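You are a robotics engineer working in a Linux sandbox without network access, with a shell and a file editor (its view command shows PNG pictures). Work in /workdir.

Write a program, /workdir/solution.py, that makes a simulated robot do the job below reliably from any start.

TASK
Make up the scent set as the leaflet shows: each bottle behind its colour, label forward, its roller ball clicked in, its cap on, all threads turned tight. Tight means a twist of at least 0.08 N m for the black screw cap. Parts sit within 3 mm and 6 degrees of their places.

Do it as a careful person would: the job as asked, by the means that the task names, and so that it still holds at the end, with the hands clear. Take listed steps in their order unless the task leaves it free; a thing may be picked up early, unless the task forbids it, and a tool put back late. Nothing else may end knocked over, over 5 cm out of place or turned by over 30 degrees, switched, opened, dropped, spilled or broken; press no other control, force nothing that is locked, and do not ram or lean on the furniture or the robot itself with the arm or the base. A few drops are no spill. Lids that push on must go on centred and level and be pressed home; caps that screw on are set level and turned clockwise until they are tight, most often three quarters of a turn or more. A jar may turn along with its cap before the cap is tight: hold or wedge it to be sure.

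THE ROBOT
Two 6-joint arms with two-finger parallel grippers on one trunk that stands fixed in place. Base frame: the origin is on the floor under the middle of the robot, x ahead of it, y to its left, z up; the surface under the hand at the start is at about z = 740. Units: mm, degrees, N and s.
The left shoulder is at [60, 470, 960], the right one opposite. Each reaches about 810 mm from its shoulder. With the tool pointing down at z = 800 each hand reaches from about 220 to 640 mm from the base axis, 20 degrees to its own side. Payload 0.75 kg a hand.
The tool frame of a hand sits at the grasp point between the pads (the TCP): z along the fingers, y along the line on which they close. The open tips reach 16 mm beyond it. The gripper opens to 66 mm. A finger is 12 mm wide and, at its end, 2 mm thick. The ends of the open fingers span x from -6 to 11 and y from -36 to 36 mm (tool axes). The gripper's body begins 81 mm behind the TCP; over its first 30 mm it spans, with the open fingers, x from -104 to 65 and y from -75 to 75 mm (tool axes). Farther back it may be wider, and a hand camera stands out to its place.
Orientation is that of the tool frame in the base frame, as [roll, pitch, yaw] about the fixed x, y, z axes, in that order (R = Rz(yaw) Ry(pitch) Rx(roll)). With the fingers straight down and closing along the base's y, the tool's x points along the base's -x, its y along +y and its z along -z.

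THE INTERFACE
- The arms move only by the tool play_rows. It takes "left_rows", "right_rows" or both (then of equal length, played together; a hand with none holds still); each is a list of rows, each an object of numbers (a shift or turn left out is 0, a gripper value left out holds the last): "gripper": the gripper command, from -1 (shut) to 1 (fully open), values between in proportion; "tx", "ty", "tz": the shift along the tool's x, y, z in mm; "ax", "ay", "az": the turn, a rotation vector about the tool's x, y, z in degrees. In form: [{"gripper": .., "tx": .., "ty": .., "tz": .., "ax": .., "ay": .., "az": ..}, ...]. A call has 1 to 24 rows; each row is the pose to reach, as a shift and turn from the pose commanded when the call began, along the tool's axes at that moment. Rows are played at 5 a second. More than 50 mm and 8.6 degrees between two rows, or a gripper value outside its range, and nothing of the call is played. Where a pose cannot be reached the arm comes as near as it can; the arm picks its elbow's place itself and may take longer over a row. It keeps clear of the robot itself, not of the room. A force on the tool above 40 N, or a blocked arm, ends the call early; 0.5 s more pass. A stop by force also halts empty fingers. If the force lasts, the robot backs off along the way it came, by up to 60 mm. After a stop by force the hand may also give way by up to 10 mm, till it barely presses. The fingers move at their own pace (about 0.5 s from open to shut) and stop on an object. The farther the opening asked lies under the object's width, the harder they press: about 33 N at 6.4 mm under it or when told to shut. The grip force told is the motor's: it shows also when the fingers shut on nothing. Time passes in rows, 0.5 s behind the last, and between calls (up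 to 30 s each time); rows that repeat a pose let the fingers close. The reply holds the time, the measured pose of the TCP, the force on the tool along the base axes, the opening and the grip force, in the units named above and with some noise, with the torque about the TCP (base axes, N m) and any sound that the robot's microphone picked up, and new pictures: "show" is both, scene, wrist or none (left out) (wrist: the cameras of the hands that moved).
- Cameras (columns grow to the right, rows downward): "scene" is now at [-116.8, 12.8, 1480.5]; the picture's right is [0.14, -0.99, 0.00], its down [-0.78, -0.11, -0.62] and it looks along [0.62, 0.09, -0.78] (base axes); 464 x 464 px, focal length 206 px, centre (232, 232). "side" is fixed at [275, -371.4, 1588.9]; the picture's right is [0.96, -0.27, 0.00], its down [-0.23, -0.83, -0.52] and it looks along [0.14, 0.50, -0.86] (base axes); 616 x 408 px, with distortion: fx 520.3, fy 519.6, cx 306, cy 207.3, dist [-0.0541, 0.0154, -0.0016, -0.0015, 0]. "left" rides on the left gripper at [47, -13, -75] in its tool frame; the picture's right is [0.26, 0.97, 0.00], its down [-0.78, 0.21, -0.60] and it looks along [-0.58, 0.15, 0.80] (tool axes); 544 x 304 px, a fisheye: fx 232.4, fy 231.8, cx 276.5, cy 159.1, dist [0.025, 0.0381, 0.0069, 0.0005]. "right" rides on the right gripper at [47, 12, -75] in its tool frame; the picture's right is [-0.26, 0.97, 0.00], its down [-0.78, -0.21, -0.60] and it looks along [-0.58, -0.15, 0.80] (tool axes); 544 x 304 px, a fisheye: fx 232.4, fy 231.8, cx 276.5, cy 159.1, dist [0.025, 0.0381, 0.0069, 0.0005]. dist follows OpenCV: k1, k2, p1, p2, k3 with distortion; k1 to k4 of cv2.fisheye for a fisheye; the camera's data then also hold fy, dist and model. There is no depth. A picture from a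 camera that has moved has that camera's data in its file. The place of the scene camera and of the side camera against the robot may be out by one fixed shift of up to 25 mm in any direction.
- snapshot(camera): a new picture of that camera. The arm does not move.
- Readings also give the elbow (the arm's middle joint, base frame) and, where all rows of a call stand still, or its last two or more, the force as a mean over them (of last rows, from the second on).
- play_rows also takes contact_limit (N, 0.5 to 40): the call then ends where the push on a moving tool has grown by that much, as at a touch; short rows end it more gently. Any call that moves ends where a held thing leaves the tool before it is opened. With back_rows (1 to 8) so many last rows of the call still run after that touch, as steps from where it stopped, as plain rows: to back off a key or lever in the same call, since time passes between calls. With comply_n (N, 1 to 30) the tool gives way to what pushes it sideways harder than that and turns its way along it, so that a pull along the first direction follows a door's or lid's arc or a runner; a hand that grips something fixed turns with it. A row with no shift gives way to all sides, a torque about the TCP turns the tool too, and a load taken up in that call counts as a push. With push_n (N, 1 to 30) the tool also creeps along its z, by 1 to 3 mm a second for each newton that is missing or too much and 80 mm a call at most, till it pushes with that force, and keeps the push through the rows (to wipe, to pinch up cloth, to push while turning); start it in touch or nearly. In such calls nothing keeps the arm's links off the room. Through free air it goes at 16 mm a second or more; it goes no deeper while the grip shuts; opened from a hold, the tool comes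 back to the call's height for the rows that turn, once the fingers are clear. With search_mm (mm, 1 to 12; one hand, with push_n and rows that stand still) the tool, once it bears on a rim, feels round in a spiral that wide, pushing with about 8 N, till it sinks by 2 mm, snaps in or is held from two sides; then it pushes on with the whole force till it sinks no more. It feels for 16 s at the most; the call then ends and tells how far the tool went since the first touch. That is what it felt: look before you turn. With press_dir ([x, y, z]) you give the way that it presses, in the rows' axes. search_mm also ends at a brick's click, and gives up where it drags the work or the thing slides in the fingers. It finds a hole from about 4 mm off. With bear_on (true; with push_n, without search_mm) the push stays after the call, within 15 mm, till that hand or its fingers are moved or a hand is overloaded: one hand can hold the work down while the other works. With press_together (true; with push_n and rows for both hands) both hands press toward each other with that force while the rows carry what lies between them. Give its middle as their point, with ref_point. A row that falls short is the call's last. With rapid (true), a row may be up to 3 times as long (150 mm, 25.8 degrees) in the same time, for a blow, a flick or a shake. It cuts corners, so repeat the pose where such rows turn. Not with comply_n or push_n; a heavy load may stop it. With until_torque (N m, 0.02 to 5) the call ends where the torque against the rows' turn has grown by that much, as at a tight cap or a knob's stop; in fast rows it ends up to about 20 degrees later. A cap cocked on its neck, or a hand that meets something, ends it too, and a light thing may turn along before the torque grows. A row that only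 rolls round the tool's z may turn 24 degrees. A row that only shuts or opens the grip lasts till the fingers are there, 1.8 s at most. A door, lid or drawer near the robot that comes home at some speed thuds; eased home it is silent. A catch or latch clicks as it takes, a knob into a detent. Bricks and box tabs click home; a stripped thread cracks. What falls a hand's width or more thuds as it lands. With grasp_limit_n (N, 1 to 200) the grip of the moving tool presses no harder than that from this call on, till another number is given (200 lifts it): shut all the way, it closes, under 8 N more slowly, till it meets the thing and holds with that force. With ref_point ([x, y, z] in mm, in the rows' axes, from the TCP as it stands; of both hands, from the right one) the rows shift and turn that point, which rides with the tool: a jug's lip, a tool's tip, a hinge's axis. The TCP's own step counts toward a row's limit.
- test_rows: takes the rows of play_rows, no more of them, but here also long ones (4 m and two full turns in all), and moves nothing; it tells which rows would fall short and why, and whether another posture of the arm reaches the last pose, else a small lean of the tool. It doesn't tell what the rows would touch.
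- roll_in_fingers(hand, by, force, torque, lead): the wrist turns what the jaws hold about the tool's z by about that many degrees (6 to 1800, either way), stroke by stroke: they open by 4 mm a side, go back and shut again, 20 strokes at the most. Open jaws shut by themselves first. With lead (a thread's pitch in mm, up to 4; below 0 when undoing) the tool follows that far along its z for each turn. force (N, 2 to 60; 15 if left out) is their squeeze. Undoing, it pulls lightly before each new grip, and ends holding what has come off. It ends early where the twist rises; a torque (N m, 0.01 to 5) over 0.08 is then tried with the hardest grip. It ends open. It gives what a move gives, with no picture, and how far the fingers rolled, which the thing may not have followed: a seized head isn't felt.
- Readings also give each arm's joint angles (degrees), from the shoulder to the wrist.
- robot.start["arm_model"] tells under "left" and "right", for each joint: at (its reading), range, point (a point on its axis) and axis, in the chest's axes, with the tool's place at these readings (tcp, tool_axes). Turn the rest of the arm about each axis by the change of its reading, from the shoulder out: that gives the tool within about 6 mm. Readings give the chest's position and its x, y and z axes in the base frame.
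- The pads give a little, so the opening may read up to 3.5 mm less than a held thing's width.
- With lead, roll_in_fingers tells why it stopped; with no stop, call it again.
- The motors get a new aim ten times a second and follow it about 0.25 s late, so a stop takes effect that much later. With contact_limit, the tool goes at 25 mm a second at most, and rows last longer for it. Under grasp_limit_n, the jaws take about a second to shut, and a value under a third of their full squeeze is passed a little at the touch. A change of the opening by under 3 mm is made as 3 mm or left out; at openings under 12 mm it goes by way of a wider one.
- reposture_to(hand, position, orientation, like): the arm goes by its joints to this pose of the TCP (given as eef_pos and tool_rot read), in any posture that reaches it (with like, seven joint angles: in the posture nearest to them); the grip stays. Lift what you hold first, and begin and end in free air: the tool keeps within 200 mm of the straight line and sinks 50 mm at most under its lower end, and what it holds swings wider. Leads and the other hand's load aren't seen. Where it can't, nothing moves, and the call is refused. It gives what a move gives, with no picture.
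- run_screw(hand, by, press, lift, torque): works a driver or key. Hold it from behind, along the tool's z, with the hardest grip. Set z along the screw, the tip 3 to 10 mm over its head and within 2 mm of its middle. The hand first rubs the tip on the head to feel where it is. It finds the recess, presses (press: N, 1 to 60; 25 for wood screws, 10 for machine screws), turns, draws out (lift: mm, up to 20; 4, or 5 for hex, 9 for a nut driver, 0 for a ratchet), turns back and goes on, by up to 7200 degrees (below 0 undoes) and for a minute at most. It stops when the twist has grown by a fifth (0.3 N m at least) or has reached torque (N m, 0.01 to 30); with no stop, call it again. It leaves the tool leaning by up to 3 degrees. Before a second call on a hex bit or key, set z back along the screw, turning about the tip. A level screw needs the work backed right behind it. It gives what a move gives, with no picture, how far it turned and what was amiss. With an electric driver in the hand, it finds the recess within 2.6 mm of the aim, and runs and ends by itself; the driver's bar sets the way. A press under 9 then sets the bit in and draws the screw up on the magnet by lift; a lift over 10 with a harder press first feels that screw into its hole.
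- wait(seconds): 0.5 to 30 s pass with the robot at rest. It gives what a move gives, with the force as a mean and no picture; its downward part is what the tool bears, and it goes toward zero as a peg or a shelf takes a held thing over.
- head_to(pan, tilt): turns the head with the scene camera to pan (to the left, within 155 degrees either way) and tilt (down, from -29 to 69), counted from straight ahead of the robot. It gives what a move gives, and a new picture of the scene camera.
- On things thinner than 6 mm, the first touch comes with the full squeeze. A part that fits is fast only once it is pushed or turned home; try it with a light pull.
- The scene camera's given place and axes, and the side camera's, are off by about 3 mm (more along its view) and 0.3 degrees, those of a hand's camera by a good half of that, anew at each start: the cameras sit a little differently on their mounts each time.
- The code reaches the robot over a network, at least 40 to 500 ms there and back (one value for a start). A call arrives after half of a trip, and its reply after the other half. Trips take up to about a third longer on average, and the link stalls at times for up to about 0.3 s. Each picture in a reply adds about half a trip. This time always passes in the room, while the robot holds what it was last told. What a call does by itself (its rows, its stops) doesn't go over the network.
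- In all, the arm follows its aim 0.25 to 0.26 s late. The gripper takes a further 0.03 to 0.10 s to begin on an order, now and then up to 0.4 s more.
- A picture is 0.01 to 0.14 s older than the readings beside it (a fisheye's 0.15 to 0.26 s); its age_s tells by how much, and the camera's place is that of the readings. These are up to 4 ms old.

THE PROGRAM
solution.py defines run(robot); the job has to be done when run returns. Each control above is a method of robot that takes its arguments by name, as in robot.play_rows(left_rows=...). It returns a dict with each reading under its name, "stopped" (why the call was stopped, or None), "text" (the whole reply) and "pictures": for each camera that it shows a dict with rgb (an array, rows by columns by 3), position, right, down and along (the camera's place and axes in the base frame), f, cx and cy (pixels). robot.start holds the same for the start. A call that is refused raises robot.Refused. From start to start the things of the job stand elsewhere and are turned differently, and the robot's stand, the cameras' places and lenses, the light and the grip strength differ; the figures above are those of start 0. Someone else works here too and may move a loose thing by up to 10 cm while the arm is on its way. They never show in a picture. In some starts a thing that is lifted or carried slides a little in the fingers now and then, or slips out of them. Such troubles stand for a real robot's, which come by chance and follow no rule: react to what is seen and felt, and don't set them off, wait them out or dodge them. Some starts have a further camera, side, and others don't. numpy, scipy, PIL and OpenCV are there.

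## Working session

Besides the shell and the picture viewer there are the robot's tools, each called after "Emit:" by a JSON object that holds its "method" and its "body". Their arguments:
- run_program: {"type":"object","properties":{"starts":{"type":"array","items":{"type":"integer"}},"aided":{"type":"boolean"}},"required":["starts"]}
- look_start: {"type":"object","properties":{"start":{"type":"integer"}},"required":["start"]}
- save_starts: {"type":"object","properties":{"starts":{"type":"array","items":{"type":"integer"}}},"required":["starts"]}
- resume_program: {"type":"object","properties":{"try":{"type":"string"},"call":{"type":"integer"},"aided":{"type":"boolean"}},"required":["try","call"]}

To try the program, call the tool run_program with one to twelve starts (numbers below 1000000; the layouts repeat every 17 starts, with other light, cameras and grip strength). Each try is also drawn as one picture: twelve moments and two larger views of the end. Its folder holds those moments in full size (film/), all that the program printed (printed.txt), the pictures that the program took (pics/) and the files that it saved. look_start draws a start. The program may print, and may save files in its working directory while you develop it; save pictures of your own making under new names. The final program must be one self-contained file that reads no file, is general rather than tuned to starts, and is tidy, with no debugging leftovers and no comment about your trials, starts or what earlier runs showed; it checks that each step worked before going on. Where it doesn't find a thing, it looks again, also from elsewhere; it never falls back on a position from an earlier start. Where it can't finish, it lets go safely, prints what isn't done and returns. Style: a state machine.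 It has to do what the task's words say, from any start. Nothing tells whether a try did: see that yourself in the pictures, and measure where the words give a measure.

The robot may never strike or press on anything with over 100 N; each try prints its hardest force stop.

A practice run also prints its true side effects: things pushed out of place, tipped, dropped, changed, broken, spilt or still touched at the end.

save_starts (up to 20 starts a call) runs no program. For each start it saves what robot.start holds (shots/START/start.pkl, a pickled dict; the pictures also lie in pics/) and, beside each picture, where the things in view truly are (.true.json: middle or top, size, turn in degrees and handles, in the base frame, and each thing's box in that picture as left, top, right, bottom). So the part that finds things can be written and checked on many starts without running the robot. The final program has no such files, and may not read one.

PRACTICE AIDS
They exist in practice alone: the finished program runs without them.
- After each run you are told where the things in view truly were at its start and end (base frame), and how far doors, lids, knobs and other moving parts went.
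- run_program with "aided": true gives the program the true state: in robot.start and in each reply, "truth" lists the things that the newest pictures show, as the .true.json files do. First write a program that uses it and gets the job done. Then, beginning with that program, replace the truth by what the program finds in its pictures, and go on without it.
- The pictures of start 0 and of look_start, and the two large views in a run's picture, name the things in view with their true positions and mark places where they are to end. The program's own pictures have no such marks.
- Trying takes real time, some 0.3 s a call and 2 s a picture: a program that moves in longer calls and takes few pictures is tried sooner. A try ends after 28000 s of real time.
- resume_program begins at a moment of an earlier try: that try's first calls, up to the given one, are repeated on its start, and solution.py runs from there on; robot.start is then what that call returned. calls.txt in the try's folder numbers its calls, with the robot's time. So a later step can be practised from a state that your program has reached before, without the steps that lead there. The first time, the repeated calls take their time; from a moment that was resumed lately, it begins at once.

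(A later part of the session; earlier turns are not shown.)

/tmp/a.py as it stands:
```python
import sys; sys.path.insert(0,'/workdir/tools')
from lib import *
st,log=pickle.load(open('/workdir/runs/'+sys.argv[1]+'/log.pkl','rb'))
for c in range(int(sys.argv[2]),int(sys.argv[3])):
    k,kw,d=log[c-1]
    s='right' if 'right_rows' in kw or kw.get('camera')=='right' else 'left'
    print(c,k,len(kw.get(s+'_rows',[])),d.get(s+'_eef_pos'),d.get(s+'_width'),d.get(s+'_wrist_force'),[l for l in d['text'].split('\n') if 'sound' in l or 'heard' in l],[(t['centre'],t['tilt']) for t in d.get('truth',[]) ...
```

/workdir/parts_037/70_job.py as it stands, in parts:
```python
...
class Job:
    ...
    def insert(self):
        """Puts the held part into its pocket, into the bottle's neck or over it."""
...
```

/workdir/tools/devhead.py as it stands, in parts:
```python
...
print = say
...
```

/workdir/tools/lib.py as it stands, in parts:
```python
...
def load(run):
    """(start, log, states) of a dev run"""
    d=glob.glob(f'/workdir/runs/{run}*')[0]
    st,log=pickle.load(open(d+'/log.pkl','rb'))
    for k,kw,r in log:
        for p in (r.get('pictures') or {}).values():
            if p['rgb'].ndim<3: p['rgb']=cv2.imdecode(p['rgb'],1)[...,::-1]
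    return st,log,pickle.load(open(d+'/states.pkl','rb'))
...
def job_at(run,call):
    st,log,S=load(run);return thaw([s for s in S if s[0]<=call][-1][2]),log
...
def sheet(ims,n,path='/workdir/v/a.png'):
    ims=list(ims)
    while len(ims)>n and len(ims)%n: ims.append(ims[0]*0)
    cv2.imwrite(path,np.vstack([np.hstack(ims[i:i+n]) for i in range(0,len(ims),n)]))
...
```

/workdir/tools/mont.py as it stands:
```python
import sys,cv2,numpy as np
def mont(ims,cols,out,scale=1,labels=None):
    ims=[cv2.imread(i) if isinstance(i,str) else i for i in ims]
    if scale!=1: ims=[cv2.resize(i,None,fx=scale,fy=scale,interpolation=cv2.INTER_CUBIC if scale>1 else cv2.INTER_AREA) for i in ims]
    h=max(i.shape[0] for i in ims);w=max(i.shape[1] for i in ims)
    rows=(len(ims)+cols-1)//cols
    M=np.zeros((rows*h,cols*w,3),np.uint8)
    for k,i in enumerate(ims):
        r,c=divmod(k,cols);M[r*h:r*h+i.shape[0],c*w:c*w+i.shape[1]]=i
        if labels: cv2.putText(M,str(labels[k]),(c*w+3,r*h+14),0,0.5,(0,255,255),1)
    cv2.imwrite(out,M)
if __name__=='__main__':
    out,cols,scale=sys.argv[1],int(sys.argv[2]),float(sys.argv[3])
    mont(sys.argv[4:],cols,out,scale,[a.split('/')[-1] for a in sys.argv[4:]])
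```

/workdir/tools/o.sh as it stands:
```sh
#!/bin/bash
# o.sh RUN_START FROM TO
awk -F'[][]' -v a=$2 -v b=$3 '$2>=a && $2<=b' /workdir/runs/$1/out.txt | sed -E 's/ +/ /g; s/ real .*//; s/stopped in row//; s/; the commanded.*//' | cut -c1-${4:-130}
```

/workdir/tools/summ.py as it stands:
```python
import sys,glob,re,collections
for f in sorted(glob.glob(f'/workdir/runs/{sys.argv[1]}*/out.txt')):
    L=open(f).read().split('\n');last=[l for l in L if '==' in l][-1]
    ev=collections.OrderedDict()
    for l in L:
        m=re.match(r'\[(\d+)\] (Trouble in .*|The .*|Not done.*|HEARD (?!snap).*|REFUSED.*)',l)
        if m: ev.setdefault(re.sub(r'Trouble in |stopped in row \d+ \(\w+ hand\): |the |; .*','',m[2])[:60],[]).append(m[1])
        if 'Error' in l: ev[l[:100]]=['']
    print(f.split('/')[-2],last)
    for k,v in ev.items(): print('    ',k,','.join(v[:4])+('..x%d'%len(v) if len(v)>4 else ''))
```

Emit:
{"method": "run_program", "body": {"starts": [240,241,242,243,244,245,246,247,248,249,250], "aided": true}}

```text
start 240: the program ran to its end; ended at 963 s after 585 calls; force stops 0; side effects: none; picture: runs/037_start240/film.png
truly, at the start (base frame, mm): marble tester block middle [500.0, 104.0, 769.0], turned -15.0 degrees; pink scent bottle middle [490.0, 292.0, 790.0], turned -96.0 degrees; green scent bottle middle [582.0, 219.0, 790.0], turned -84.0 degrees; purple scent bottle middle [493.0, 230.0, 790.0], turned -119.0 degrees; orange scent bottle middle [580.0, 294.0, 790.0], turned -93.0 degrees; roller ball middle [478.0, -138.0, 768.0], turned -89.0 degrees; black screw cap middle [470.0, -204.0, 769.0], turned -89.0 degrees; roller ball middle [522.0, -138.0, 768.0], turned -89.0 degrees; black screw cap middle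 [520.0, -215.0, 769.0], turned -89.0 degrees; roller ball middle [566.0, -137.0, 768.0], turned -89.0 degrees; black screw cap middle [570.0, -202.0, 769.0], turned -89.0 degrees; roller ball middle [610.0, -136.0, 768.0], turned -89.0 degrees; black screw cap middle [620.0, -213.0, 769.0], turned -89.0 degrees; blue work board middle [540.0, 43.0, 752.0], turned -89.0 degrees; scent set leaflet middle [759.0, 9.0, 873.0], turned -86.0 degrees
truly, at the end (base frame, mm): marble tester block middle [272.0, -24.0, 757.0], turned -87.0 degrees; pink scent bottle middle [276.0, 59.0, 787.0], turned -89.0 degrees; green scent bottle middle [279.0, 4.0, 787.0], turned -89.0 degrees; purple scent bottle middle [282.0, -51.0, 787.0], turned -89.0 degrees; orange scent bottle middle [285.0, -106.0, 787.0], turned -89.0 degrees; roller ball middle [276.0, 59.0, 829.0], turned 18.0 degrees; black screw cap middle [276.0, 59.0, 829.0], turned 136.0 degrees; roller ball middle [279.0, 4.0, 829.0], turned 35.0 degrees; black screw cap middle [279.0, 4.0, 829.0], turned 170.0 degrees; roller ball middle [282.0, -51.0, 829.0], turned 166.0 degrees; black screw cap middle [282.0, -51.0, 829.0], turned 136.0 degrees; roller ball middle [285.0, -106.0, 829.0], turned 138.0 degrees; black screw cap middle [285.0, -106.0, 829.0], turned 167.0 degrees; towel middle [711.0, 482.0, 766.0], its own corners [[719.0, 390.0, 743.0], [773.0, 478.0, 743.0], [762.0, 596.0, 743.0], [660.0, 404.0, 773.0]], 20% lying open

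start 241: the program ran to its end; ended at 1025 s after 627 calls; force stops 0; side effects: none; picture: runs/037_start241/film.png
truly, at the start (base frame, mm): marble tester block middle [453.0, 154.0, 769.0], turned -143.0 degrees; pink scent bottle middle [426.0, 367.0, 790.0], turned 53.0 degrees; green scent bottle middle [522.0, 305.0, 790.0], turned 70.0 degrees; purple scent bottle middle [444.0, 307.0, 790.0], turned -79.0 degrees; orange scent bottle middle [532.0, 385.0, 790.0], turned -92.0 degrees; roller ball middle [434.0, -49.0, 768.0], turned -88.0 degrees; black screw cap middle [426.0, -114.0, 769.0], turned -88.0 degrees; roller ball middle [478.0, -47.0, 768.0], turned -88.0 degrees; black screw cap middle [477.0, -124.0, 769.0], turned -88.0 degrees; roller ball middle [522.0, -46.0, 768.0], turned -88.0 degrees; black screw cap middle [526.0, -111.0, 769.0], turned -88.0 degrees; roller ball middle [566.0, -45.0, 768.0], turned -88.0 degrees; black screw cap middle [577.0, -121.0, 769.0], turned -88.0 degrees; blue work board middle [494.0, 133.0, 752.0], turned -88.0 degrees
truly, at the end (base frame, mm): marble tester block middle [268.0, -23.0, 757.0], turned -91.0 degrees; pink scent bottle middle [278.0, 59.0, 787.0], turned -94.0 degrees; green scent bottle middle [277.0, 4.0, 787.0], turned -93.0 degrees; purple scent bottle middle [276.0, -51.0, 787.0], turned -94.0 degrees; orange scent bottle middle [276.0, -106.0, 787.0], turned -94.0 degrees; roller ball middle [278.0, 59.0, 829.0], turned 0.0 degrees; black screw cap middle [278.0, 59.0, 829.0], turned 147.0 degrees; roller ball middle [277.0, 4.0, 829.0], turned 0.0 degrees; black screw cap middle [277.0, 4.0, 829.0], turned 138.0 degrees; roller ball middle [276.0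, -51.0, 829.0], turned 45.0 degrees; black screw cap middle [276.0, -51.0, 829.0], turned 120.0 degrees; roller ball middle [276.0, -106.0, 829.0], turned 142.0 degrees; black screw cap middle [276.0, -106.0, 829.0], turned 164.0 degrees; towel middle [661.0, 575.0, 766.0], its own corners [[669.0, 482.0, 743.0], [723.0, 571.0, 743.0], [710.0, 688.0, 743.0], [610.0, 495.0, 773.0]], 20% lying open; blue work board middle [494.0, 133.0, 752.0], turned -88.0 degrees

start 242: the program ran to its end; ended at 1006 s after 632 calls; force stops 0; side effects: none; picture: runs/037_start242/film.png
truly, at the start (base frame, mm): marble tester block middle [399.0, 129.0, 769.0], turned 166.0 degrees; pink scent bottle middle [400.0, 340.0, 790.0], turned -92.0 degrees; green scent bottle middle [497.0, 274.0, 790.0], turned -80.0 degrees; purple scent bottle middle [396.0, 247.0, 790.0], turned 171.0 degrees; orange scent bottle middle [490.0, 348.0, 790.0], turned -89.0 degrees; roller ball middle [419.0, -90.0, 768.0], turned -85.0 degrees; black screw cap middle [407.0, -158.0, 765.0], turned 68.0 degrees; roller ball middle [463.0, -86.0, 768.0], turned -85.0 degrees; black screw cap middle [472.0, -178.0, 766.0], turned 131.0 degrees; roller ball middle [507.0, -82.0, 768.0], turned -85.0 degrees; black screw cap middle [516.0, -146.0, 769.0], turned -85.0 degrees; roller ball middle [550.0, -78.0, 768.0], turned -85.0 degrees; black screw cap middle [567.0, -154.0, 769.0], turned -85.0 degrees; blue work board middle [468.0, 95.0, 752.0], turned -85.0 degrees; scent set leaflet middle [697.0, 131.0, 873.0], turned -81.0 degrees
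truly, at the end (base frame, mm): marble tester block middle [262.0, -19.0, 757.0], turned 93.0 degrees; pink scent bottle middle [258.0, -102.0, 787.0], turned 92.0 degrees; green scent bottle middle [255.0, -47.0, 788.0], turned 91.0 degrees; purple scent bottle middle [252.0, 7.0, 787.0], turned 91.0 degrees; orange scent bottle middle [249.0, 62.0, 787.0], turned 91.0 degrees; roller ball middle [258.0, -102.0, 829.0], turned 169.0 degrees; black screw cap middle [255.0, -47.0, 829.0], turned -104.0 degrees; roller ball middle [249.0, 62.0, 829.0], turned -19.0 degrees; black screw cap middle [258.0, -102.0, 829.0], turned -149.0 degrees; roller ball middle [255.0, -47.0, 829.0], turned 137.0 degrees; black screw cap middle [252.0, 7.0, 829.0], turned 142.0 degrees; roller ball middle [252.0, 7.0, 829.0], turned -127.0 degrees; black screw cap middle [249.0, 62.0, 829.0], turned 140.0 degrees; towel middle [607.0, 546.0, 766.0], its own corners [[621.0, 454.0, 743.0], [669.0, 547.0, 743.0], [649.0, 663.0, 743.0], [561.0, 464.0, 773.0]], 20% lying open

start 243: the program ran to its end; ended at 1754 s after 723 calls; force stops 0; side effects: none; picture: runs/037_start243/film.png
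truly, at the start (base frame, mm): marble tester block middle [419.0, 76.0, 770.0], turned -112.0 degrees; pink scent bottle middle [433.0, 325.0, 790.0], turned -95.0 degrees; green scent bottle middle [516.0, 249.0, 790.0], turned 27.0 degrees; purple scent bottle middle [436.0, 250.0, 790.0], turned -79.0 degrees; orange scent bottle middle [517.0, 347.0, 790.0], turned -115.0 degrees; roller ball middle [428.0, -106.0, 768.0], turned -88.0 degrees; black screw cap middle [422.0, -171.0, 769.0], turned -88.0 degrees; roller ball middle [472.0, -104.0, 768.0], turned -88.0 degrees; black screw cap middle [472.0, -181.0, 769.0], turned -88.0 degrees; roller ball middle [516.0, -102.0, 768.0], turned -88.0 degrees; black screw cap middle [522.0, -167.0, 769.0], turned -88.0 degrees; roller ball middle [560.0, -101.0, 768.0], turned -88.0 degrees; black screw cap middle [572.0, -177.0, 769.0], turned -88.0 degrees; blue work board middle [487.0, 77.0, 752.0], turned -88.0 degrees
truly, at the end (base frame, mm): marble tester block middle [268.0, -19.0, 757.0], turned -94.0 degrees; pink scent bottle middle [283.0, 63.0, 787.0], turned -97.0 degrees; green scent bottle middle [279.0, 8.0, 787.0], turned -96.0 degrees; purple scent bottle middle [275.0, -47.0, 788.0], turned -97.0 degrees; orange scent bottle middle [271.0, -102.0, 787.0], turned -95.0 degrees; roller ball middle [283.0, 63.0, 829.0], turned 40.0 degrees; black screw cap middle [283.0, 63.0, 829.0], turned 154.0 degrees; roller ball middle [279.0, 8.0, 829.0], turned 41.0 degrees; black screw cap middle [279.0, 8.0, 829.0], turned 162.0 degrees; roller ball middle [275.0, -47.0, 829.0], turned 160.0 degrees; black screw cap middle [275.0, -47.0, 829.0], turned 146.0 degrees; roller ball middle [271.0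, -102.0, 829.0], turned 162.0 degrees; black screw cap middle [269.0, -76.0, 824.0], turned 179.0 degrees; towel middle [650.0, 519.0, 766.0], its own corners [[659.0, 427.0, 743.0], [712.0, 516.0, 743.0], [698.0, 634.0, 743.0], [600.0, 440.0, 773.0]], 20% lying open; blue work board middle [487.0, 76.0, 752.0], turned -88.0 degrees

start 244: the program ran to its end; ended at 1042 s after 600 calls; force stops 0; side effects: none; picture: runs/037_start244/film.png
truly, at the start (base frame, mm): marble tester block middle [462.0, 129.0, 770.0], turned 72.0 degrees; pink scent bottle middle [407.0, 361.0, 790.0], turned -91.0 degrees; green scent bottle middle [504.0, 297.0, 790.0], turned -79.0 degrees; purple scent bottle middle [415.0, 287.0, 790.0], turned -75.0 degrees; orange scent bottle middle [496.0, 371.0, 790.0], turned -88.0 degrees; roller ball middle [432.0, -68.0, 768.0], turned -84.0 degrees; black screw cap middle [431.0, -153.0, 765.0], turned -122.0 degrees; roller ball middle [476.0, -64.0, 768.0], turned -84.0 degrees; black screw cap middle [484.0, -159.0, 765.0], turned 80.0 degrees; roller ball middle [520.0, -59.0, 768.0], turned -84.0 degrees; black screw cap middle [530.0, -123.0, 769.0], turned -84.0 degrees; roller ball middle [564.0, -54.0, 768.0], turned -84.0 degrees; black screw cap middle [581.0, -130.0, 769.0], turned -84.0 degrees; blue work board middle [479.0, 118.0, 752.0], turned -84.0 degrees; scent set leaflet middle [706.0, 162.0, 873.0], turned -89.0 degrees
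truly, at the end (base frame, mm): marble tester block middle [276.0, -22.0, 757.0], turned 90.0 degrees; pink scent bottle middle [268.0, -104.0, 787.0], turned 88.0 degrees; green scent bottle middle [267.0, -49.0, 787.0], turned 88.0 degrees; purple scent bottle middle [267.0, 6.0, 787.0], turned 88.0 degrees; orange scent bottle middle [266.0, 61.0, 787.0], turned 88.0 degrees; roller ball middle [268.0, -104.0, 829.0], turned 158.0 degrees; black screw cap middle [268.0, -104.0, 829.0], turned -156.0 degrees; roller ball middle [267.0, -49.0, 829.0], turned 138.0 degrees; black screw cap middle [267.0, -49.0, 829.0], turned -28.0 degrees; roller ball middle [267.0, 6.0, 829.0], turned -119.0 degrees; black screw cap middle [267.0, 6.0, 829.0], turned 140.0 degrees; roller ball middle [266.0, 61.0, 829.0], turned -11.0 degrees; black screw cap middle [266.0, 61.0, 829.0], turned 139.0 degrees; towel middle [610.0, 571.0, 766.0], its own corners [[626.0, 479.0, 743.0], [672.0, 572.0, 743.0], [650.0, 688.0, 743.0], [566.0, 488.0, 773.0]], 20% lying open; blue work board middle [478.0, 118.0, 752.0], turned -84.0 degrees

start 245: the program ran to its end; ended at 1003 s after 562 calls; force stops 0; side effects: none; picture: runs/037_start245/film.png
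truly, at the start (base frame, mm): marble tester block middle [436.0, 141.0, 767.0], turned -60.0 degrees; pink scent bottle middle [486.0, 367.0, 790.0], turned -95.0 degrees; green scent bottle middle [578.0, 295.0, 790.0], turned -83.0 degrees; purple scent bottle middle [488.0, 292.0, 790.0], turned -79.0 degrees; orange scent bottle middle [590.0, 353.0, 790.0], turned -12.0 degrees; roller ball middle [479.0, -64.0, 768.0], turned -88.0 degrees; black screw cap middle [472.0, -129.0, 769.0], turned -88.0 degrees; roller ball middle [523.0, -62.0, 768.0], turned -88.0 degrees; black screw cap middle [523.0, -139.0, 769.0], turned -88.0 degrees; roller ball middle [567.0, -61.0, 768.0], turned -88.0 degrees; black screw cap middle [572.0, -126.0, 769.0], turned -88.0 degrees; roller ball middle [611.0, -59.0, 768.0], turned -88.0 degrees; black screw cap middle [623.0, -136.0, 769.0], turned -88.0 degrees; blue work board middle [539.0, 118.0, 752.0], turned -88.0 degrees; scent set leaflet middle [763.0, 165.0, 873.0], turned -93.0 degrees
truly, at the end (base frame, mm): marble tester block middle [265.0, -16.0, 757.0], turned -88.0 degrees; pink scent bottle middle [272.0, 67.0, 787.0], turned -91.0 degrees; green scent bottle middle [273.0, 12.0, 787.0], turned -91.0 degrees; purple scent bottle middle [275.0, -43.0, 787.0], turned -90.0 degrees; orange scent bottle middle [277.0, -98.0, 787.0], turned -90.0 degrees; roller ball middle [272.0, 67.0, 829.0], turned -14.0 degrees; black screw cap middle [272.0, 67.0, 829.0], turned 137.0 degrees; roller ball middle [273.0, 12.0, 829.0], turned 17.0 degrees; black screw cap middle [273.0, 12.0, 829.0], turned 122.0 degrees; roller ball middle [275.0, -43.0, 829.0], turned 52.0 degrees; black screw cap middle [275.0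, -43.0, 829.0], turned 152.0 degrees; roller ball middle [277.0, -98.0, 829.0], turned 74.0 degrees; black screw cap middle [277.0, -98.0, 829.0], turned 166.0 degrees

start 246: the program ran to its end; ended at 1896 s after 692 calls; force stops 0; side effects: none; picture: runs/037_start246/film.png
truly, at the start (base frame, mm): marble tester block middle [445.0, 128.0, 769.0], turned -163.0 degrees; pink scent bottle middle [419.0, 330.0, 790.0], turned -93.0 degrees; green scent bottle middle [514.0, 242.0, 790.0], turned 88.0 degrees; purple scent bottle middle [425.0, 255.0, 790.0], turned -77.0 degrees; orange scent bottle middle [489.0, 345.0, 790.0], turned -26.0 degrees; roller ball middle [432.0, -100.0, 768.0], turned -86.0 degrees; black screw cap middle [428.0, -166.0, 769.0], turned -86.0 degrees; roller ball middle [475.0, -97.0, 768.0], turned -86.0 degrees; black screw cap middle [478.0, -174.0, 769.0], turned -86.0 degrees; roller ball middle [519.0, -94.0, 768.0], turned -86.0 degrees; black screw cap middle [527.0, -158.0, 769.0], turned -86.0 degrees; roller ball middle [563.0, -90.0, 768.0], turned -86.0 degrees; black screw cap middle [578.0, -166.0, 769.0], turned -86.0 degrees; blue work board middle [484.0, 84.0, 752.0], turned -86.0 degrees; scent set leaflet middle [694.0, 73.0, 873.0], turned -85.0 degrees; towel middle [629.0, 533.0, 766.0], its own corners [[642.0, 441.0, 743.0], [691.0, 532.0, 743.0], [673.0, 649.0, 743.0], [582.0, 451.0, 773.0]], 20% lying open
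truly, at the end (base frame, mm): marble tester block middle [269.0, -19.0, 757.0], turned -97.0 degrees; pink scent bottle middle [288.0, 61.0, 788.0], turned -97.0 degrees; green scent bottle middle [282.0, 6.0, 788.0], turned -97.0 degrees; purple scent bottle middle [275.0, -47.0, 788.0], turned -97.0 degrees; orange scent bottle middle [269.0, -103.0, 788.0], turned -96.0 degrees; roller ball middle [432.0, -100.0, 768.0], turned -86.0 degrees; black screw cap middle [428.0, -166.0, 769.0], turned -86.0 degrees; roller ball middle [475.0, -97.0, 768.0], turned -86.0 degrees; black screw cap middle [478.0, -174.0, 769.0], turned -86.0 degrees; roller ball middle [519.0, -94.0, 768.0], turned -86.0 degrees; black screw cap middle [527.0, -158.0, 769.0], turned -86.0 degrees; roller ball middle [563.0, -90.0, 768.0], turned -86.0 degrees; black screw cap middle [578.0, -166.0, 769.0], turned -86.0 degrees; towel middle [629.0, 533.0, 766.0], its own corners [[642.0, 441.0, 743.0], [691.0, 532.0, 743.0], [673.0, 649.0, 743.0], [582.0, 451.0, 773.0]], 20% lying open; blue work board middle [483.0, 84.0, 752.0], turned -86.0 degrees

start 247: the program ran to its end; ended at 979 s after 522 calls; force stops 0; side effects: none; picture: runs/037_start247/film.png
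truly, at the start (base frame, mm): marble tester block middle [422.0, 7.0, 769.0], turned -5.0 degrees; pink scent bottle middle [381.0, 345.0, 790.0], turned -91.0 degrees; green scent bottle middle [478.0, 280.0, 790.0], turned -79.0 degrees; purple scent bottle middle [389.0, 271.0, 790.0], turned -75.0 degrees; orange scent bottle middle [469.0, 370.0, 790.0], turned -116.0 degrees; roller ball middle [403.0, -85.0, 768.0], turned -84.0 degrees; black screw cap middle [383.0, -155.0, 765.0], turned -171.0 degrees; roller ball middle [447.0, -80.0, 768.0], turned -84.0 degrees; black screw cap middle [452.0, -157.0, 769.0], turned -84.0 degrees; roller ball middle [491.0, -76.0, 768.0], turned -84.0 degrees; black screw cap middle [501.0, -140.0, 769.0], turned -84.0 degrees; roller ball middle [535.0, -71.0, 768.0], turned -84.0 degrees; black screw cap middle [551.0, -147.0, 769.0], turned -84.0 degrees; blue work board middle [451.0, 101.0, 752.0], turned -84.0 degrees; scent set leaflet middle [691.0, 106.0, 873.0], turned -81.0 degrees; yellow t-shirt middle [718.0, -340.0, 778.0], its own corners (two of the hem, then the upper outer ends) [[799.0, -323.0, 745.0], [729.0, -342.0, 745.0], [664.0, -242.0, 745.0], [783.0, -407.0, 745.0]], the middle of its top edge [631.0, -324.0, 747.0], 20% lying open
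truly, at the end (base frame, mm): marble tester block middle [274.0, -13.0, 757.0], turned 79.0 degrees; pink scent bottle middle [250.0, -92.0, 787.0], turned 77.0 degrees; green scent bottle middle [260.0, -38.0, 787.0], turned 76.0 degrees; purple scent bottle middle [270.0, 16.0, 787.0], turned 76.0 degrees; orange scent bottle middle [280.0, 70.0, 787.0], turned 77.0 degrees; roller ball middle [250.0, -92.0, 829.0], turned 171.0 degrees; black screw cap middle [250.0, -92.0, 829.0], turned 166.0 degrees; roller ball middle [260.0, -38.0, 829.0], turned 158.0 degrees; black screw cap middle [260.0, -38.0, 829.0], turned 157.0 degrees; roller ball middle [270.0, 16.0, 829.0], turned -116.0 degrees; black screw cap middle [270.0, 16.0, 829.0], turned 145.0 degrees; roller ball middle [280.0, 70.0, 829.0], turned -9.0 degrees; black screw cap middle [280.0, 70.0, 829.0], turned 158.0 degrees; towel middle [586.0, 553.0, 766.0], its own corners [[601.0, 461.0, 743.0], [648.0, 554.0, 743.0], [627.0, 670.0, 743.0], [541.0, 470.0, 773.0]], 20% lying open; blue work board middle [450.0, 101.0, 752.0], turned -84.0 degrees

start 248: the program ran to its end; ended at 957 s after 568 calls; force stops 0; side effects: none; picture: runs/037_start248/film.png
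truly, at the start (base frame, mm): marble tester block middle [469.0, 46.0, 769.0], turned -163.0 degrees; pink scent bottle middle [471.0, 305.0, 790.0], turned -100.0 degrees; green scent bottle middle [538.0, 225.0, 790.0], turned -162.0 degrees; purple scent bottle middle [467.0, 230.0, 790.0], turned -84.0 degrees; orange scent bottle middle [544.0, 319.0, 790.0], turned -75.0 degrees; roller ball middle [425.0, -123.0, 768.0], turned -93.0 degrees; black screw cap middle [412.0, -187.0, 769.0], turned -93.0 degrees; roller ball middle [469.0, -126.0, 768.0], turned -93.0 degrees; black screw cap middle [462.0, -202.0, 769.0], turned -93.0 degrees; roller ball middle [513.0, -128.0, 768.0], turned -93.0 degrees; black screw cap middle [520.0, -205.0, 765.0], turned -153.0 degrees; roller ball middle [557.0, -131.0, 768.0], turned -93.0 degrees; black screw cap middle [561.0, -208.0, 769.0], turned -93.0 degrees; blue work board middle [502.0, 53.0, 752.0], turned -93.0 degrees; scent set leaflet middle [722.0, 33.0, 873.0], turned -94.0 degrees
truly, at the end (base frame, mm): marble tester block middle [272.0, -18.0, 757.0], turned -94.0 degrees; pink scent bottle middle [287.0, 64.0, 787.0], turned -96.0 degrees; green scent bottle middle [283.0, 9.0, 787.0], turned -96.0 degrees; purple scent bottle middle [280.0, -46.0, 787.0], turned -96.0 degrees; orange scent bottle middle [276.0, -101.0, 788.0], turned -96.0 degrees; roller ball middle [287.0, 64.0, 829.0], turned -174.0 degrees; black screw cap middle [283.0, 9.0, 829.0], turned -173.0 degrees; roller ball middle [283.0, 9.0, 829.0], turned 64.0 degrees; black screw cap middle [280.0, -46.0, 829.0], turned 140.0 degrees; roller ball middle [280.0, -46.0, 829.0], turned 169.0 degrees; black screw cap middle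 [287.0, 64.0, 829.0], turned 132.0 degrees; roller ball middle [276.0, -101.0, 829.0], turned 153.0 degrees; black screw cap middle [276.0, -101.0, 829.0], turned -10.0 degrees; yellow t-shirt middle [695.0, -425.0, 778.0], its own corners (two of the hem, then the upper outer ends) [[778.0, -421.0, 745.0], [706.0, -429.0, 745.0], [657.0, -320.0, 745.0], [749.0, -502.0, 745.0]], the middle of its top edge [612.0, -395.0, 747.0], 20% lying open; white washing tub middle [700.0, -415.0, 775.0], turned 87.0 degrees; towel middle [706.0, 478.0, 766.0], its own corners [[707.0, 385.0, 743.0], [768.0, 469.0, 743.0], [765.0, 587.0, 743.0], [649.0, 403.0, 773.0]], 20% lying open

start 249: the program ran to its end; ended at 928 s after 547 calls; force stops 0; side effects: none; picture: runs/037_start249/film.png
truly, at the start (base frame, mm): marble tester block middle [459.0, -47.0, 769.0], turned 15.0 degrees; pink scent bottle middle [466.0, 251.0, 790.0], turned -102.0 degrees; green scent bottle middle [548.0, 168.0, 790.0], turned -90.0 degrees; purple scent bottle middle [459.0, 176.0, 790.0], turned -86.0 degrees; orange scent bottle middle [545.0, 261.0, 790.0], turned 103.0 degrees; roller ball middle [404.0, -175.0, 768.0], turned -95.0 degrees; black screw cap middle [389.0, -239.0, 769.0], turned -95.0 degrees; roller ball middle [448.0, -179.0, 768.0], turned -95.0 degrees; black screw cap middle [438.0, -256.0, 769.0], turned -95.0 degrees; roller ball middle [492.0, -184.0, 768.0], turned -95.0 degrees; black screw cap middle [489.0, -249.0, 769.0], turned -95.0 degrees; roller ball middle [536.0, -188.0, 768.0], turned -95.0 degrees; black screw cap middle [537.0, -265.0, 769.0], turned -95.0 degrees; blue work board middle [487.0, -2.0, 752.0], turned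 -95.0 degrees; yellow t-shirt middle [663.0, -486.0, 778.0], its own corners (two of the hem, then the upper outer ends) [[746.0, -486.0, 745.0], [674.0, -491.0, 745.0], [629.0, -380.0, 745.0], [714.0, -565.0, 745.0]], the middle of its top edge [581.0, -454.0, 747.0], 20% lying open; scent set leaflet middle [718.0, -52.0, 873.0], turned -91.0 degrees
truly, at the end (base frame, mm): marble tester block middle [267.0, -24.0, 757.0], turned 77.0 degrees; pink scent bottle middle [240.0, -102.0, 787.0], turned 75.0 degrees; green scent bottle middle [252.0, -49.0, 787.0], turned 75.0 degrees; purple scent bottle middle [264.0, 5.0, 787.0], turned 75.0 degrees; orange scent bottle middle [276.0, 59.0, 787.0], turned 75.0 degrees; roller ball middle [240.0, -102.0, 829.0], turned -36.0 degrees; black screw cap middle [240.0, -102.0, 829.0], turned 146.0 degrees; roller ball middle [252.0, -49.0, 829.0], turned -36.0 degrees; black screw cap middle [252.0, -49.0, 829.0], turned 144.0 degrees; roller ball middle [264.0, 5.0, 829.0], turned -80.0 degrees; black screw cap middle [264.0, 5.0, 829.0], turned 152.0 degrees; roller ball middle [276.0, 59.0, 829.0], turned 11.0 degrees; black screw cap middle [276.0, 59.0, 829.0], turned 174.0 degrees; yellow t-shirt middle [663.0, -486.0, 778.0], its own corners (two of the hem, then the upper outer ends) [[746.0, -486.0, 745.0], [674.0, -491.0, 745.0], [629.0, -380.0, 745.0], [714.0, -565.0, 745.0]], the middle of its top edge [581.0, -454.0, 747.0], 20% lying open; white washing tub middle [668.0, -477.0, 775.0], turned 85.0 degrees; towel middle [707.0, 415.0, 766.0], its own corners [[704.0, 322.0, 743.0], [768.0, 404.0, 743.0], [770.0, 522.0, 743.0], [647.0, 343.0, 773.0]], 20% lying open

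start 250: the program ran to its end; ended at 861 s after 528 calls; force stops 0; side effects: none; picture: runs/037_start250/film.png
truly, at the start (base frame, mm): marble tester block middle [433.0, 111.0, 769.0], turned 26.0 degrees; pink scent bottle middle [443.0, 380.0, 790.0], turned -98.0 degrees; green scent bottle middle [516.0, 311.0, 790.0], turned 108.0 degrees; purple scent bottle middle [443.0, 305.0, 790.0], turned -82.0 degrees; orange scent bottle middle [533.0, 380.0, 790.0], turned -95.0 degrees; roller ball middle [418.0, -49.0, 768.0], turned -91.0 degrees; black screw cap middle [409.0, -114.0, 769.0], turned -91.0 degrees; roller ball middle [462.0, -50.0, 768.0], turned -91.0 degrees; black screw cap middle [459.0, -127.0, 769.0], turned -91.0 degrees; roller ball middle [506.0, -50.0, 768.0], turned -91.0 degrees; black screw cap middle [509.0, -115.0, 769.0], turned -91.0 degrees; roller ball middle [550.0, -51.0, 768.0], turned -91.0 degrees; black screw cap middle [558.0, -128.0, 769.0], turned -91.0 degrees; blue work board middle [486.0, 130.0, 752.0], turned -91.0 degrees; scent set leaflet middle [722.0, 106.0, 873.0], turned -84.0 degrees
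truly, at the end (base frame, mm): marble tester block middle [257.0, -18.0, 757.0], turned 88.0 degrees; pink scent bottle middle [245.0, -100.0, 787.0], turned 86.0 degrees; green scent bottle middle [247.0, -45.0, 787.0], turned 86.0 degrees; purple scent bottle middle [249.0, 10.0, 787.0], turned 86.0 degrees; orange scent bottle middle [250.0, 65.0, 787.0], turned 85.0 degrees; roller ball middle [245.0, -100.0, 829.0], turned 136.0 degrees; black screw cap middle [245.0, -100.0, 829.0], turned 156.0 degrees; roller ball middle [247.0, -45.0, 829.0], turned 144.0 degrees; black screw cap middle [247.0, -45.0, 829.0], turned -174.0 degrees; roller ball middle [249.0, 10.0, 829.0], turned -141.0 degrees; black screw cap middle [249.0, 10.0, 829.0], turned 129.0 degrees; roller ball middle [250.0, 65.0, 829.0], turned -33.0 degrees; black screw cap middle [250.0, 65.0, 829.0], turned 129.0 degrees; towel middle [669.0, 564.0, 766.0], its own corners [[674.0, 472.0, 743.0], [731.0, 558.0, 743.0], [723.0, 676.0, 743.0], [616.0, 487.0, 773.0]], 20% lying open; blue work board middle [486.0, 130.0, 752.0], turned -91.0 degrees; yellow t-shirt middle [703.0, -337.0, 778.0], its own corners (two of the hem, then the upper outer ends) [[785.0, -330.0, 745.0], [714.0, -341.0, 745.0], [660.0, -234.0, 745.0], [760.0, -412.0, 745.0]], the middle of its top edge [618.0, -312.0, 747.0], 20% lying open
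```

```bash
cd /workdir && python3 tools/summ.py 037 | cut -c1-200 | head -50; tools/o.sh 037_start246 0 30 | head -30
```

```text
037_start240 [584] == finish orange t=958 real 1782 cpu 32
     insert: roller ball does not go into its place 289
037_start241 [626] == finish orange t=1020 real 1842 cpu 42
     insert: roller ball does not go into its place 271
037_start242 [631] == finish orange t=1002 real 1820 cpu 35
     insert: roller ball does not go into its place 270,285,302
037_start243 [662] == find orange t=1566 real 2376 cpu 68
     The cap is not where it was. 460
     find: no cap is to be seen 528,607,661,723
037_start244 [599] == finish orange t=1037 real 1877 cpu 43
     fetch: purple bottle has slipped in fingers 204
037_start245 [561] == finish orange t=998 real 1789 cpu 32
037_start246 [615] == find pink t=1659 real 2312 cpu 221
     find: no cap is to be seen 119
     The roller ball is not where it was. 287,304
     find: no roller ball is to be seen 382,458,538,614..x5
037_start247 [520] == finish orange t=971 real 1720 cpu 33
     The block was not drawn all way: left arm fell short: out of 79
037_start248 [567] == finish orange t=952 real 1706 cpu 36
037_start249 [546] == finish orange t=924 real 1688 cpu 29
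037_start250 [527] == finish orange t=856 real 1615 cpu 32
     The cap is not where it was. 404
[0] == orient None t=0
[3] board 0.52
[3] == locate_block None t=5
[4] locate None 0.46 [464. 134. 782.] -165.0
[6] match 0.6 [-30. -10. 0. 0. 0. -0.]
[6] block 1 [-0.35 -0.01 -0.15 -3.34 -0.92 0.72] [454.99 137.55 786.81]
[8] block 2 [ 0.05 0.01 -0.1 -4.01 -1.02 2.04] [456.39 137.72 785.99]
[10] block 3 [ 0.14 0.11 -0.1 -4.31 -0.95 2.69] [456.08 138.65 785.58]
[13] match -0.01 [-10. 2.5 0. -0.89 0.81 3.99]
[13] block 4 [-0.92 0.26 -0.02 0.86 0.85 1.55] [447.58 127.26 785.31]
[15] block 5 [-1.06 0.16 0.03 1. 1.1 0.99] [447.6 126.58 785.24]
[17] rejected block 170 260 0.4
[17] block 5 [-1.06 0.16 0.03 1. 1.1 0.99] [447.6 126.58 785.24]
[17] == choose None t=35
[17] == take_stock None t=35
```

```bash
cd /workdir && python3 - <<'E'
import sys; sys.path.insert(0,'/workdir/tools')
from lib import *
st,log,S=load('037_start246')
job,_=job_at('037_start246',17)
print([a.balance for a in job.arms])
ims=[st['pictures'][c]['rgb'][...,::-1] for c in ('left','right')]
for c in (6,13,15,22):
    k,kw,d=log[c-1]
    if k=='snapshot': ims.append(d['pictures'][kw['camera']]['rgb'][...,::-1])
sheet(ims,3)
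E
tools/o.sh 037_start243 440 470 | head -30; python3 /tmp/a.py 037_start243 448 461 black
```

```text
[array([1.01, 1.  , 0.99], dtype=float32), array([0.9 , 0.97, 1.16], dtype=float32)]
[440] block 1.0 [ 0.08 -0.41 -0.07 -0. 0. -0.27]
[440] stack cap 0.91 [-0.89 -0.39 -0.91]
[440] == choose purple t=906
[440] == examine orange t=906
[440] == fetch orange t=906
[444] see cap 0.94 [-3.4 -0.3 0.46 -0. -0. -0. ]
[448] took cap right 23.6 [-4.84 0.04 33.21] [-2.74 -0. 30.61]
[449] == insert orange t=931
[452] held 0.93 0.93 [ 1.67 -0.46 -0.56 -0.21 1.23 -0.08]
[452] block 1.0 [ 0.36 0.78 -0.01 0. -0. 0.09]
[452] stack roller ball 1.0 [-0.92 -0.07 -0. ]
[454] held 0.98 0.98 [ 0.06 -0.05 -0.26 -0.04 -0.2 -0.03]
[455] lowered [ 0.03 0.98 -0.71] 10.6 11
[458] == screw_cap orange t=950
[460] block 0.82 [-0.3 0.17 0.14 -0. -0. 0.24]
[460] stack cap 0.06 [-0.34 0.04 3.69]
[460] The cap is not where it was.
[460] == find orange t=955
[463] block 0.79 [-0.16 0.16 0.5 0. 0. -0.18]
[463] stack cap 0.05 [ 0.58 -0.08 19.52]
[465] block 0.94 [ 1.15 -1.1 0.12 -0. -0. -0.14]
[465] stack cap 0.08 [ 0.05 0.04 12.95]
[465] cocked 0.2
448 play_rows 2 [569.0, -177.7, 786.3] 23.6 [11.9, 7.7, -0.4] [] 
449 play_rows 5 [567.5, -177.9, 812.2] 23.6 [0.9, 0.9, -8.2] [] 
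450 play_rows 24 [331.1, -85.7, 880.9] 23.6 [10.0, 15.0, -4.0] [] 
451 play_rows 7 [273.6, -87.2, 898.7] 23.6 [8.8, 15.9, -2.7] [] 
452 snapshot 0 None None None [] [([276.0, -93.0, 884.0], 0)]
453 play_rows 4 [269.3, -95.6, 877.1] 23.6 [7.5, 15.4, -2.6] [] 
454 snapshot 0 None None None [] [([272.0, -101.0, 863.0], 1)]
455 play_rows 7 [268.7, -95.2, 855.9] 23.6 [2.4, 3.6, 10.6] [] 
456 play_rows 2 [268.8, -95.0, 856.0] 23.6 [5.6, 8.7, 2.0] [] 
457 play_rows 2 [268.7, -95.0, 856.1] 37.6 [-1.2, -0.3, -2.9] [] 
458 play_rows 5 [268.8, -86.9, 900.0] 37.6 [0.4, 2.0, -8.2] [] 
459 play_rows 21 [270.3, -98.3, 901.1] 37.6 [9.0, 13.9, -1.4] [] 
460 snapshot 0 None None None [] []
```

View /workdir/v/a.png

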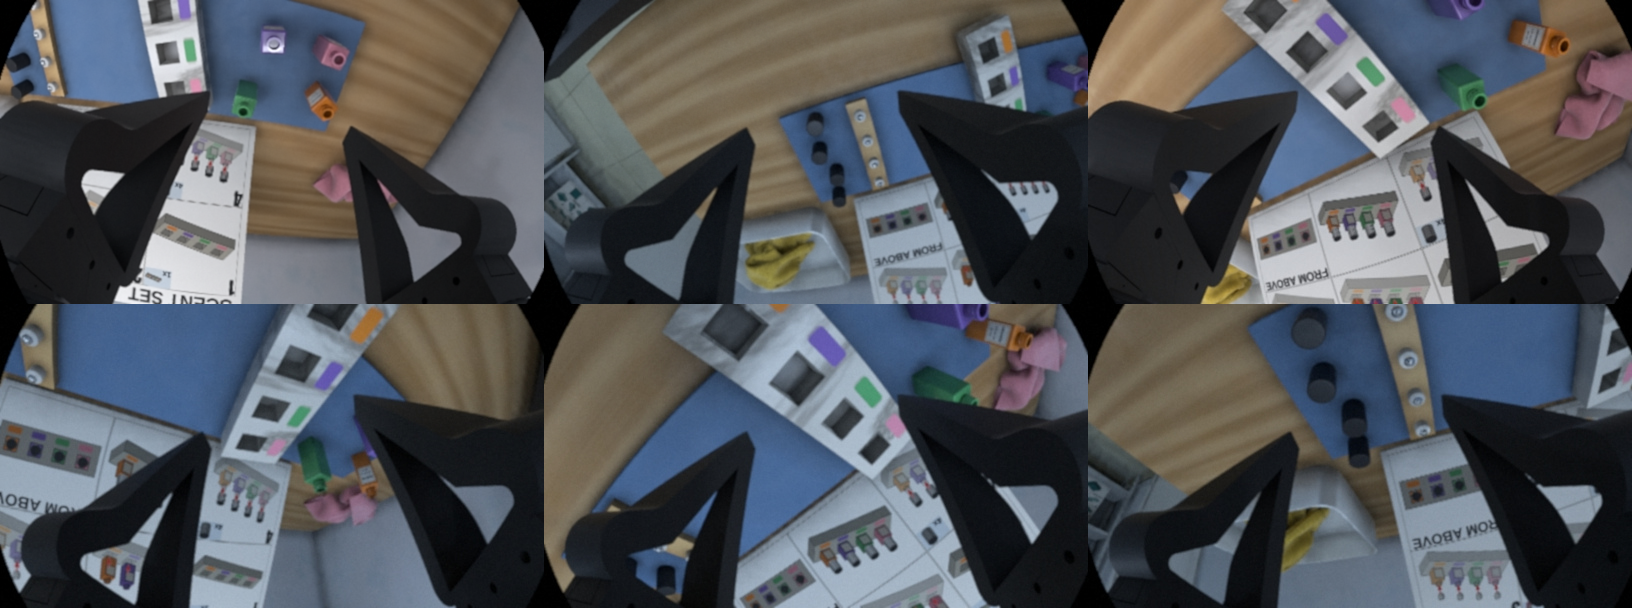

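```bash
cd /workdir && grep -h lowered runs/037_*/out.txt | sed -E 's/.*lowered \[ *//; s/\]//; s/ +/ /g' | sort -k3 -n | awk '{printf "%.1f,%.1f z%.1f f%s l%s | ", $1,$2,$3,$4,$5}'; python3 - <<'E'
import pickle
st,log=pickle.load(open('/workdir/runs/037_start243/log.pkl','rb'))
calls=[log[c-1][1] for c in (456,457,458)]
open('/workdir/solution.py','w').write(f'''CALLS={calls!r}
def show(robot,tag):
    r=robot.snapshot(camera="right")
    print(tag,[(t["name"][:6],t["centre"],t["tilt"],t["yaw"],t["foot_top_z"]) for t in r["truth"] if "centre" in t and t["centre"][2]>780 and t["centre"][1]<-70 and t["centre"][0]<400])
def run(robot):
    show(robot,"start")
    for i,kw in enumerate(CALLS):
        r=robot.play_rows(**kw);print(r["right_eef_pos"],r["right_width"],r["right_wrist_force"],r.get("heard"))
        show(robot,i)
''')
E
```

```text
0.3,0.6 z-4.9 f5.0 l11 | -0.7,-1.5 z-4.7 f1.5 l1 | 0.6,-0.7 z-4.6 f4.2 l24 | 0.3,-0.7 z-4.5 f2.7 l11 | 1.2,-0.0 z-4.4 f4.8 l12 | 0.2,0.3 z-4.3 f4.2 l24 | -0.3,-0.6 z-4.2 f4.1 l2 | 0.3,0.2 z-4.1 f4.9 l1 | 0.6,0.1 z-4.0 f5.5 l26 | -1.2,-0.5 z-3.5 f4.3 l25 | 0.1,-0.4 z-3.5 f4.7 l1 | -1.0,-0.9 z-3.2 f5.2 l2 | -0.4,-0.1 z-2.9 f5.0 l1 | -0.6,-0.2 z-2.8 f4.1 l13 | -0.0,-0.1 z-2.6 f4.8 l1 | 0.3,0.2 z-2.6 f4.8 l12 | 0.3,-0.8 z-2.4 f4.5 l24 | 0.1,0.8 z-2.3 f4.4 l25 | -0.4,1.4 z-2.2 f4.7 l24 | 0.6,-0.2 z-2.1 f5.0 l1 | 0.7,-0.2 z-2.1 f4.6 l1 | 0.1,-0.2 z-2.0 f5.3 l1 | 0.2,1.3 z-1.9 f4.8 l1 | -0.8,1.1 z-1.8 f5.3 l1 | 2.3,1.3 z-0.9 f5.5 l11 | 0.0,1.0 z-0.7 f10.6 l11 | -0.4,0.0 z-0.6 f4.9 l13 | 0.2,0.7 z-0.6 f6.3 l12 | 1.7,1.9 z-0.6 f10.4 l1 | 0.3,-0.1 z-0.5 f6.8 l14 | 2.2,-0.3 z-0.3 f8.1 l1 | -0.4,-0.9 z-0.1 f6.7 l25 | 0.3,3.9 z0.1 f7.1 l25 | 0.7,1.6 z0.1 f6.3 l13 | 0.6,2.2 z0.1 f8.9 l13 | 1.3,1.4 z0.1 f7.0 l13 | 0.5,0.8 z0.3 f11.1 l13 | 0.9,1.7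 z0.7 f6.2 l11 | 1.4,2.5 z0.8 f10.2 l13 | 0.4,0.6 z1.0 f2.0 l13 | 
```

Emit:
{"method": "resume_program", "body": {"try": "037_start243", "call": 455, "aided": true}}

```text
start 243: the program ran to its end; ended at 952 s after 7 calls; force stops 0; side effects: none; picture: runs/038_start243/film.png
truly, at the start (base frame, mm): marble tester block middle [419.0, 76.0, 770.0], turned -112.0 degrees; pink scent bottle middle [433.0, 325.0, 790.0], turned -95.0 degrees; green scent bottle middle [516.0, 249.0, 790.0], turned 27.0 degrees; purple scent bottle middle [436.0, 250.0, 790.0], turned -79.0 degrees; orange scent bottle middle [517.0, 347.0, 790.0], turned -115.0 degrees; roller ball middle [428.0, -106.0, 768.0], turned -88.0 degrees; black screw cap middle [422.0, -171.0, 769.0], turned -88.0 degrees; roller ball middle [472.0, -104.0, 768.0], turned -88.0 degrees; black screw cap middle [472.0, -181.0, 769.0], turned -88.0 degrees; roller ball middle [516.0, -102.0, 768.0], turned -88.0 degrees; black screw cap middle [522.0, -167.0, 769.0], turned -88.0 degrees; roller ball middle [560.0, -101.0, 768.0], turned -88.0 degrees; black screw cap middle [572.0, -177.0, 769.0], turned -88.0 degrees; blue work board middle [487.0, 77.0, 752.0], turned -88.0 degrees
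truly, at the end (base frame, mm): marble tester block middle [268.0, -19.0, 757.0], turned -94.0 degrees; pink scent bottle middle [283.0, 63.0, 787.0], turned -97.0 degrees; green scent bottle middle [279.0, 8.0, 787.0], turned -96.0 degrees; purple scent bottle middle [275.0, -47.0, 787.0], turned -97.0 degrees; orange scent bottle middle [271.0, -102.0, 787.0], turned -95.0 degrees; roller ball middle [283.0, 63.0, 829.0], turned 40.0 degrees; black screw cap middle [283.0, 63.0, 829.0], turned 154.0 degrees; roller ball middle [279.0, 8.0, 829.0], turned 41.0 degrees; black screw cap middle [279.0, 8.0, 829.0], turned 162.0 degrees; roller ball middle [275.0, -47.0, 829.0], turned 160.0 degrees; black screw cap middle [275.0, -47.0, 829.0], turned 146.0 degrees; roller ball middle [271.0, -102.0, 829.0], turned 161.0 degrees; black screw cap middle [271.0, -102.0, 837.0], turned 158.0 degrees; blue work board middle [487.0, 76.0, 752.0], turned -88.0 degrees; towel middle [650.0, 519.0, 766.0], its own corners [[659.0, 427.0, 743.0], [712.0, 516.0, 743.0], [698.0, 634.0, 743.0], [600.0, 440.0, 773.0]], 20% lying open
start [('orange', [271.0, -102.0, 787.0], 0, -94.0, [750.0, 825.0]), ('roller', [271.0, -102.0, 829.0], 0, 162.0, [817.0, 841.0]), ('black ', [271.0, -101.0, 842.0], 1, 162.0, [825.0, 858.0])]
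[268.8, -95.2, 856.0] 23.6 [2.5, 4.6, 3.2] None
0 [('orange', [271.0, -102.0, 787.0], 0, -94.0, [750.0, 825.0]), ('roller', [271.0, -102.0, 829.0], 0, 162.0, [817.0, 841.0]), ('black ', [271.0, -100.0, 842.0], 1, 162.0, [825.0, 858.0])]
[268.9, -95.0, 856.2] 37.6 [-1.5, -1.6, -1.7] None
1 [('orange', [271.0, -102.0, 787.0], 0, -95.0, [750.0, 825.0]), ('roller', [271.0, -102.0, 829.0], 0, 161.0, [817.0, 841.0]), ('black ', [271.0, -102.0, 837.0], 0, 158.0, [820.0, 853.0])]
[269.0, -86.9, 900.0] 37.6 [0.6, -0.4, -8.5] None
2 [('orange', [271.0, -102.0, 787.0], 0, -95.0, [750.0, 825.0]), ('roller', [271.0, -102.0, 829.0], 0, 161.0, [817.0, 841.0]), ('black ', [271.0, -102.0, 837.0], 0, 158.0, [820.0, 853.0])]
```

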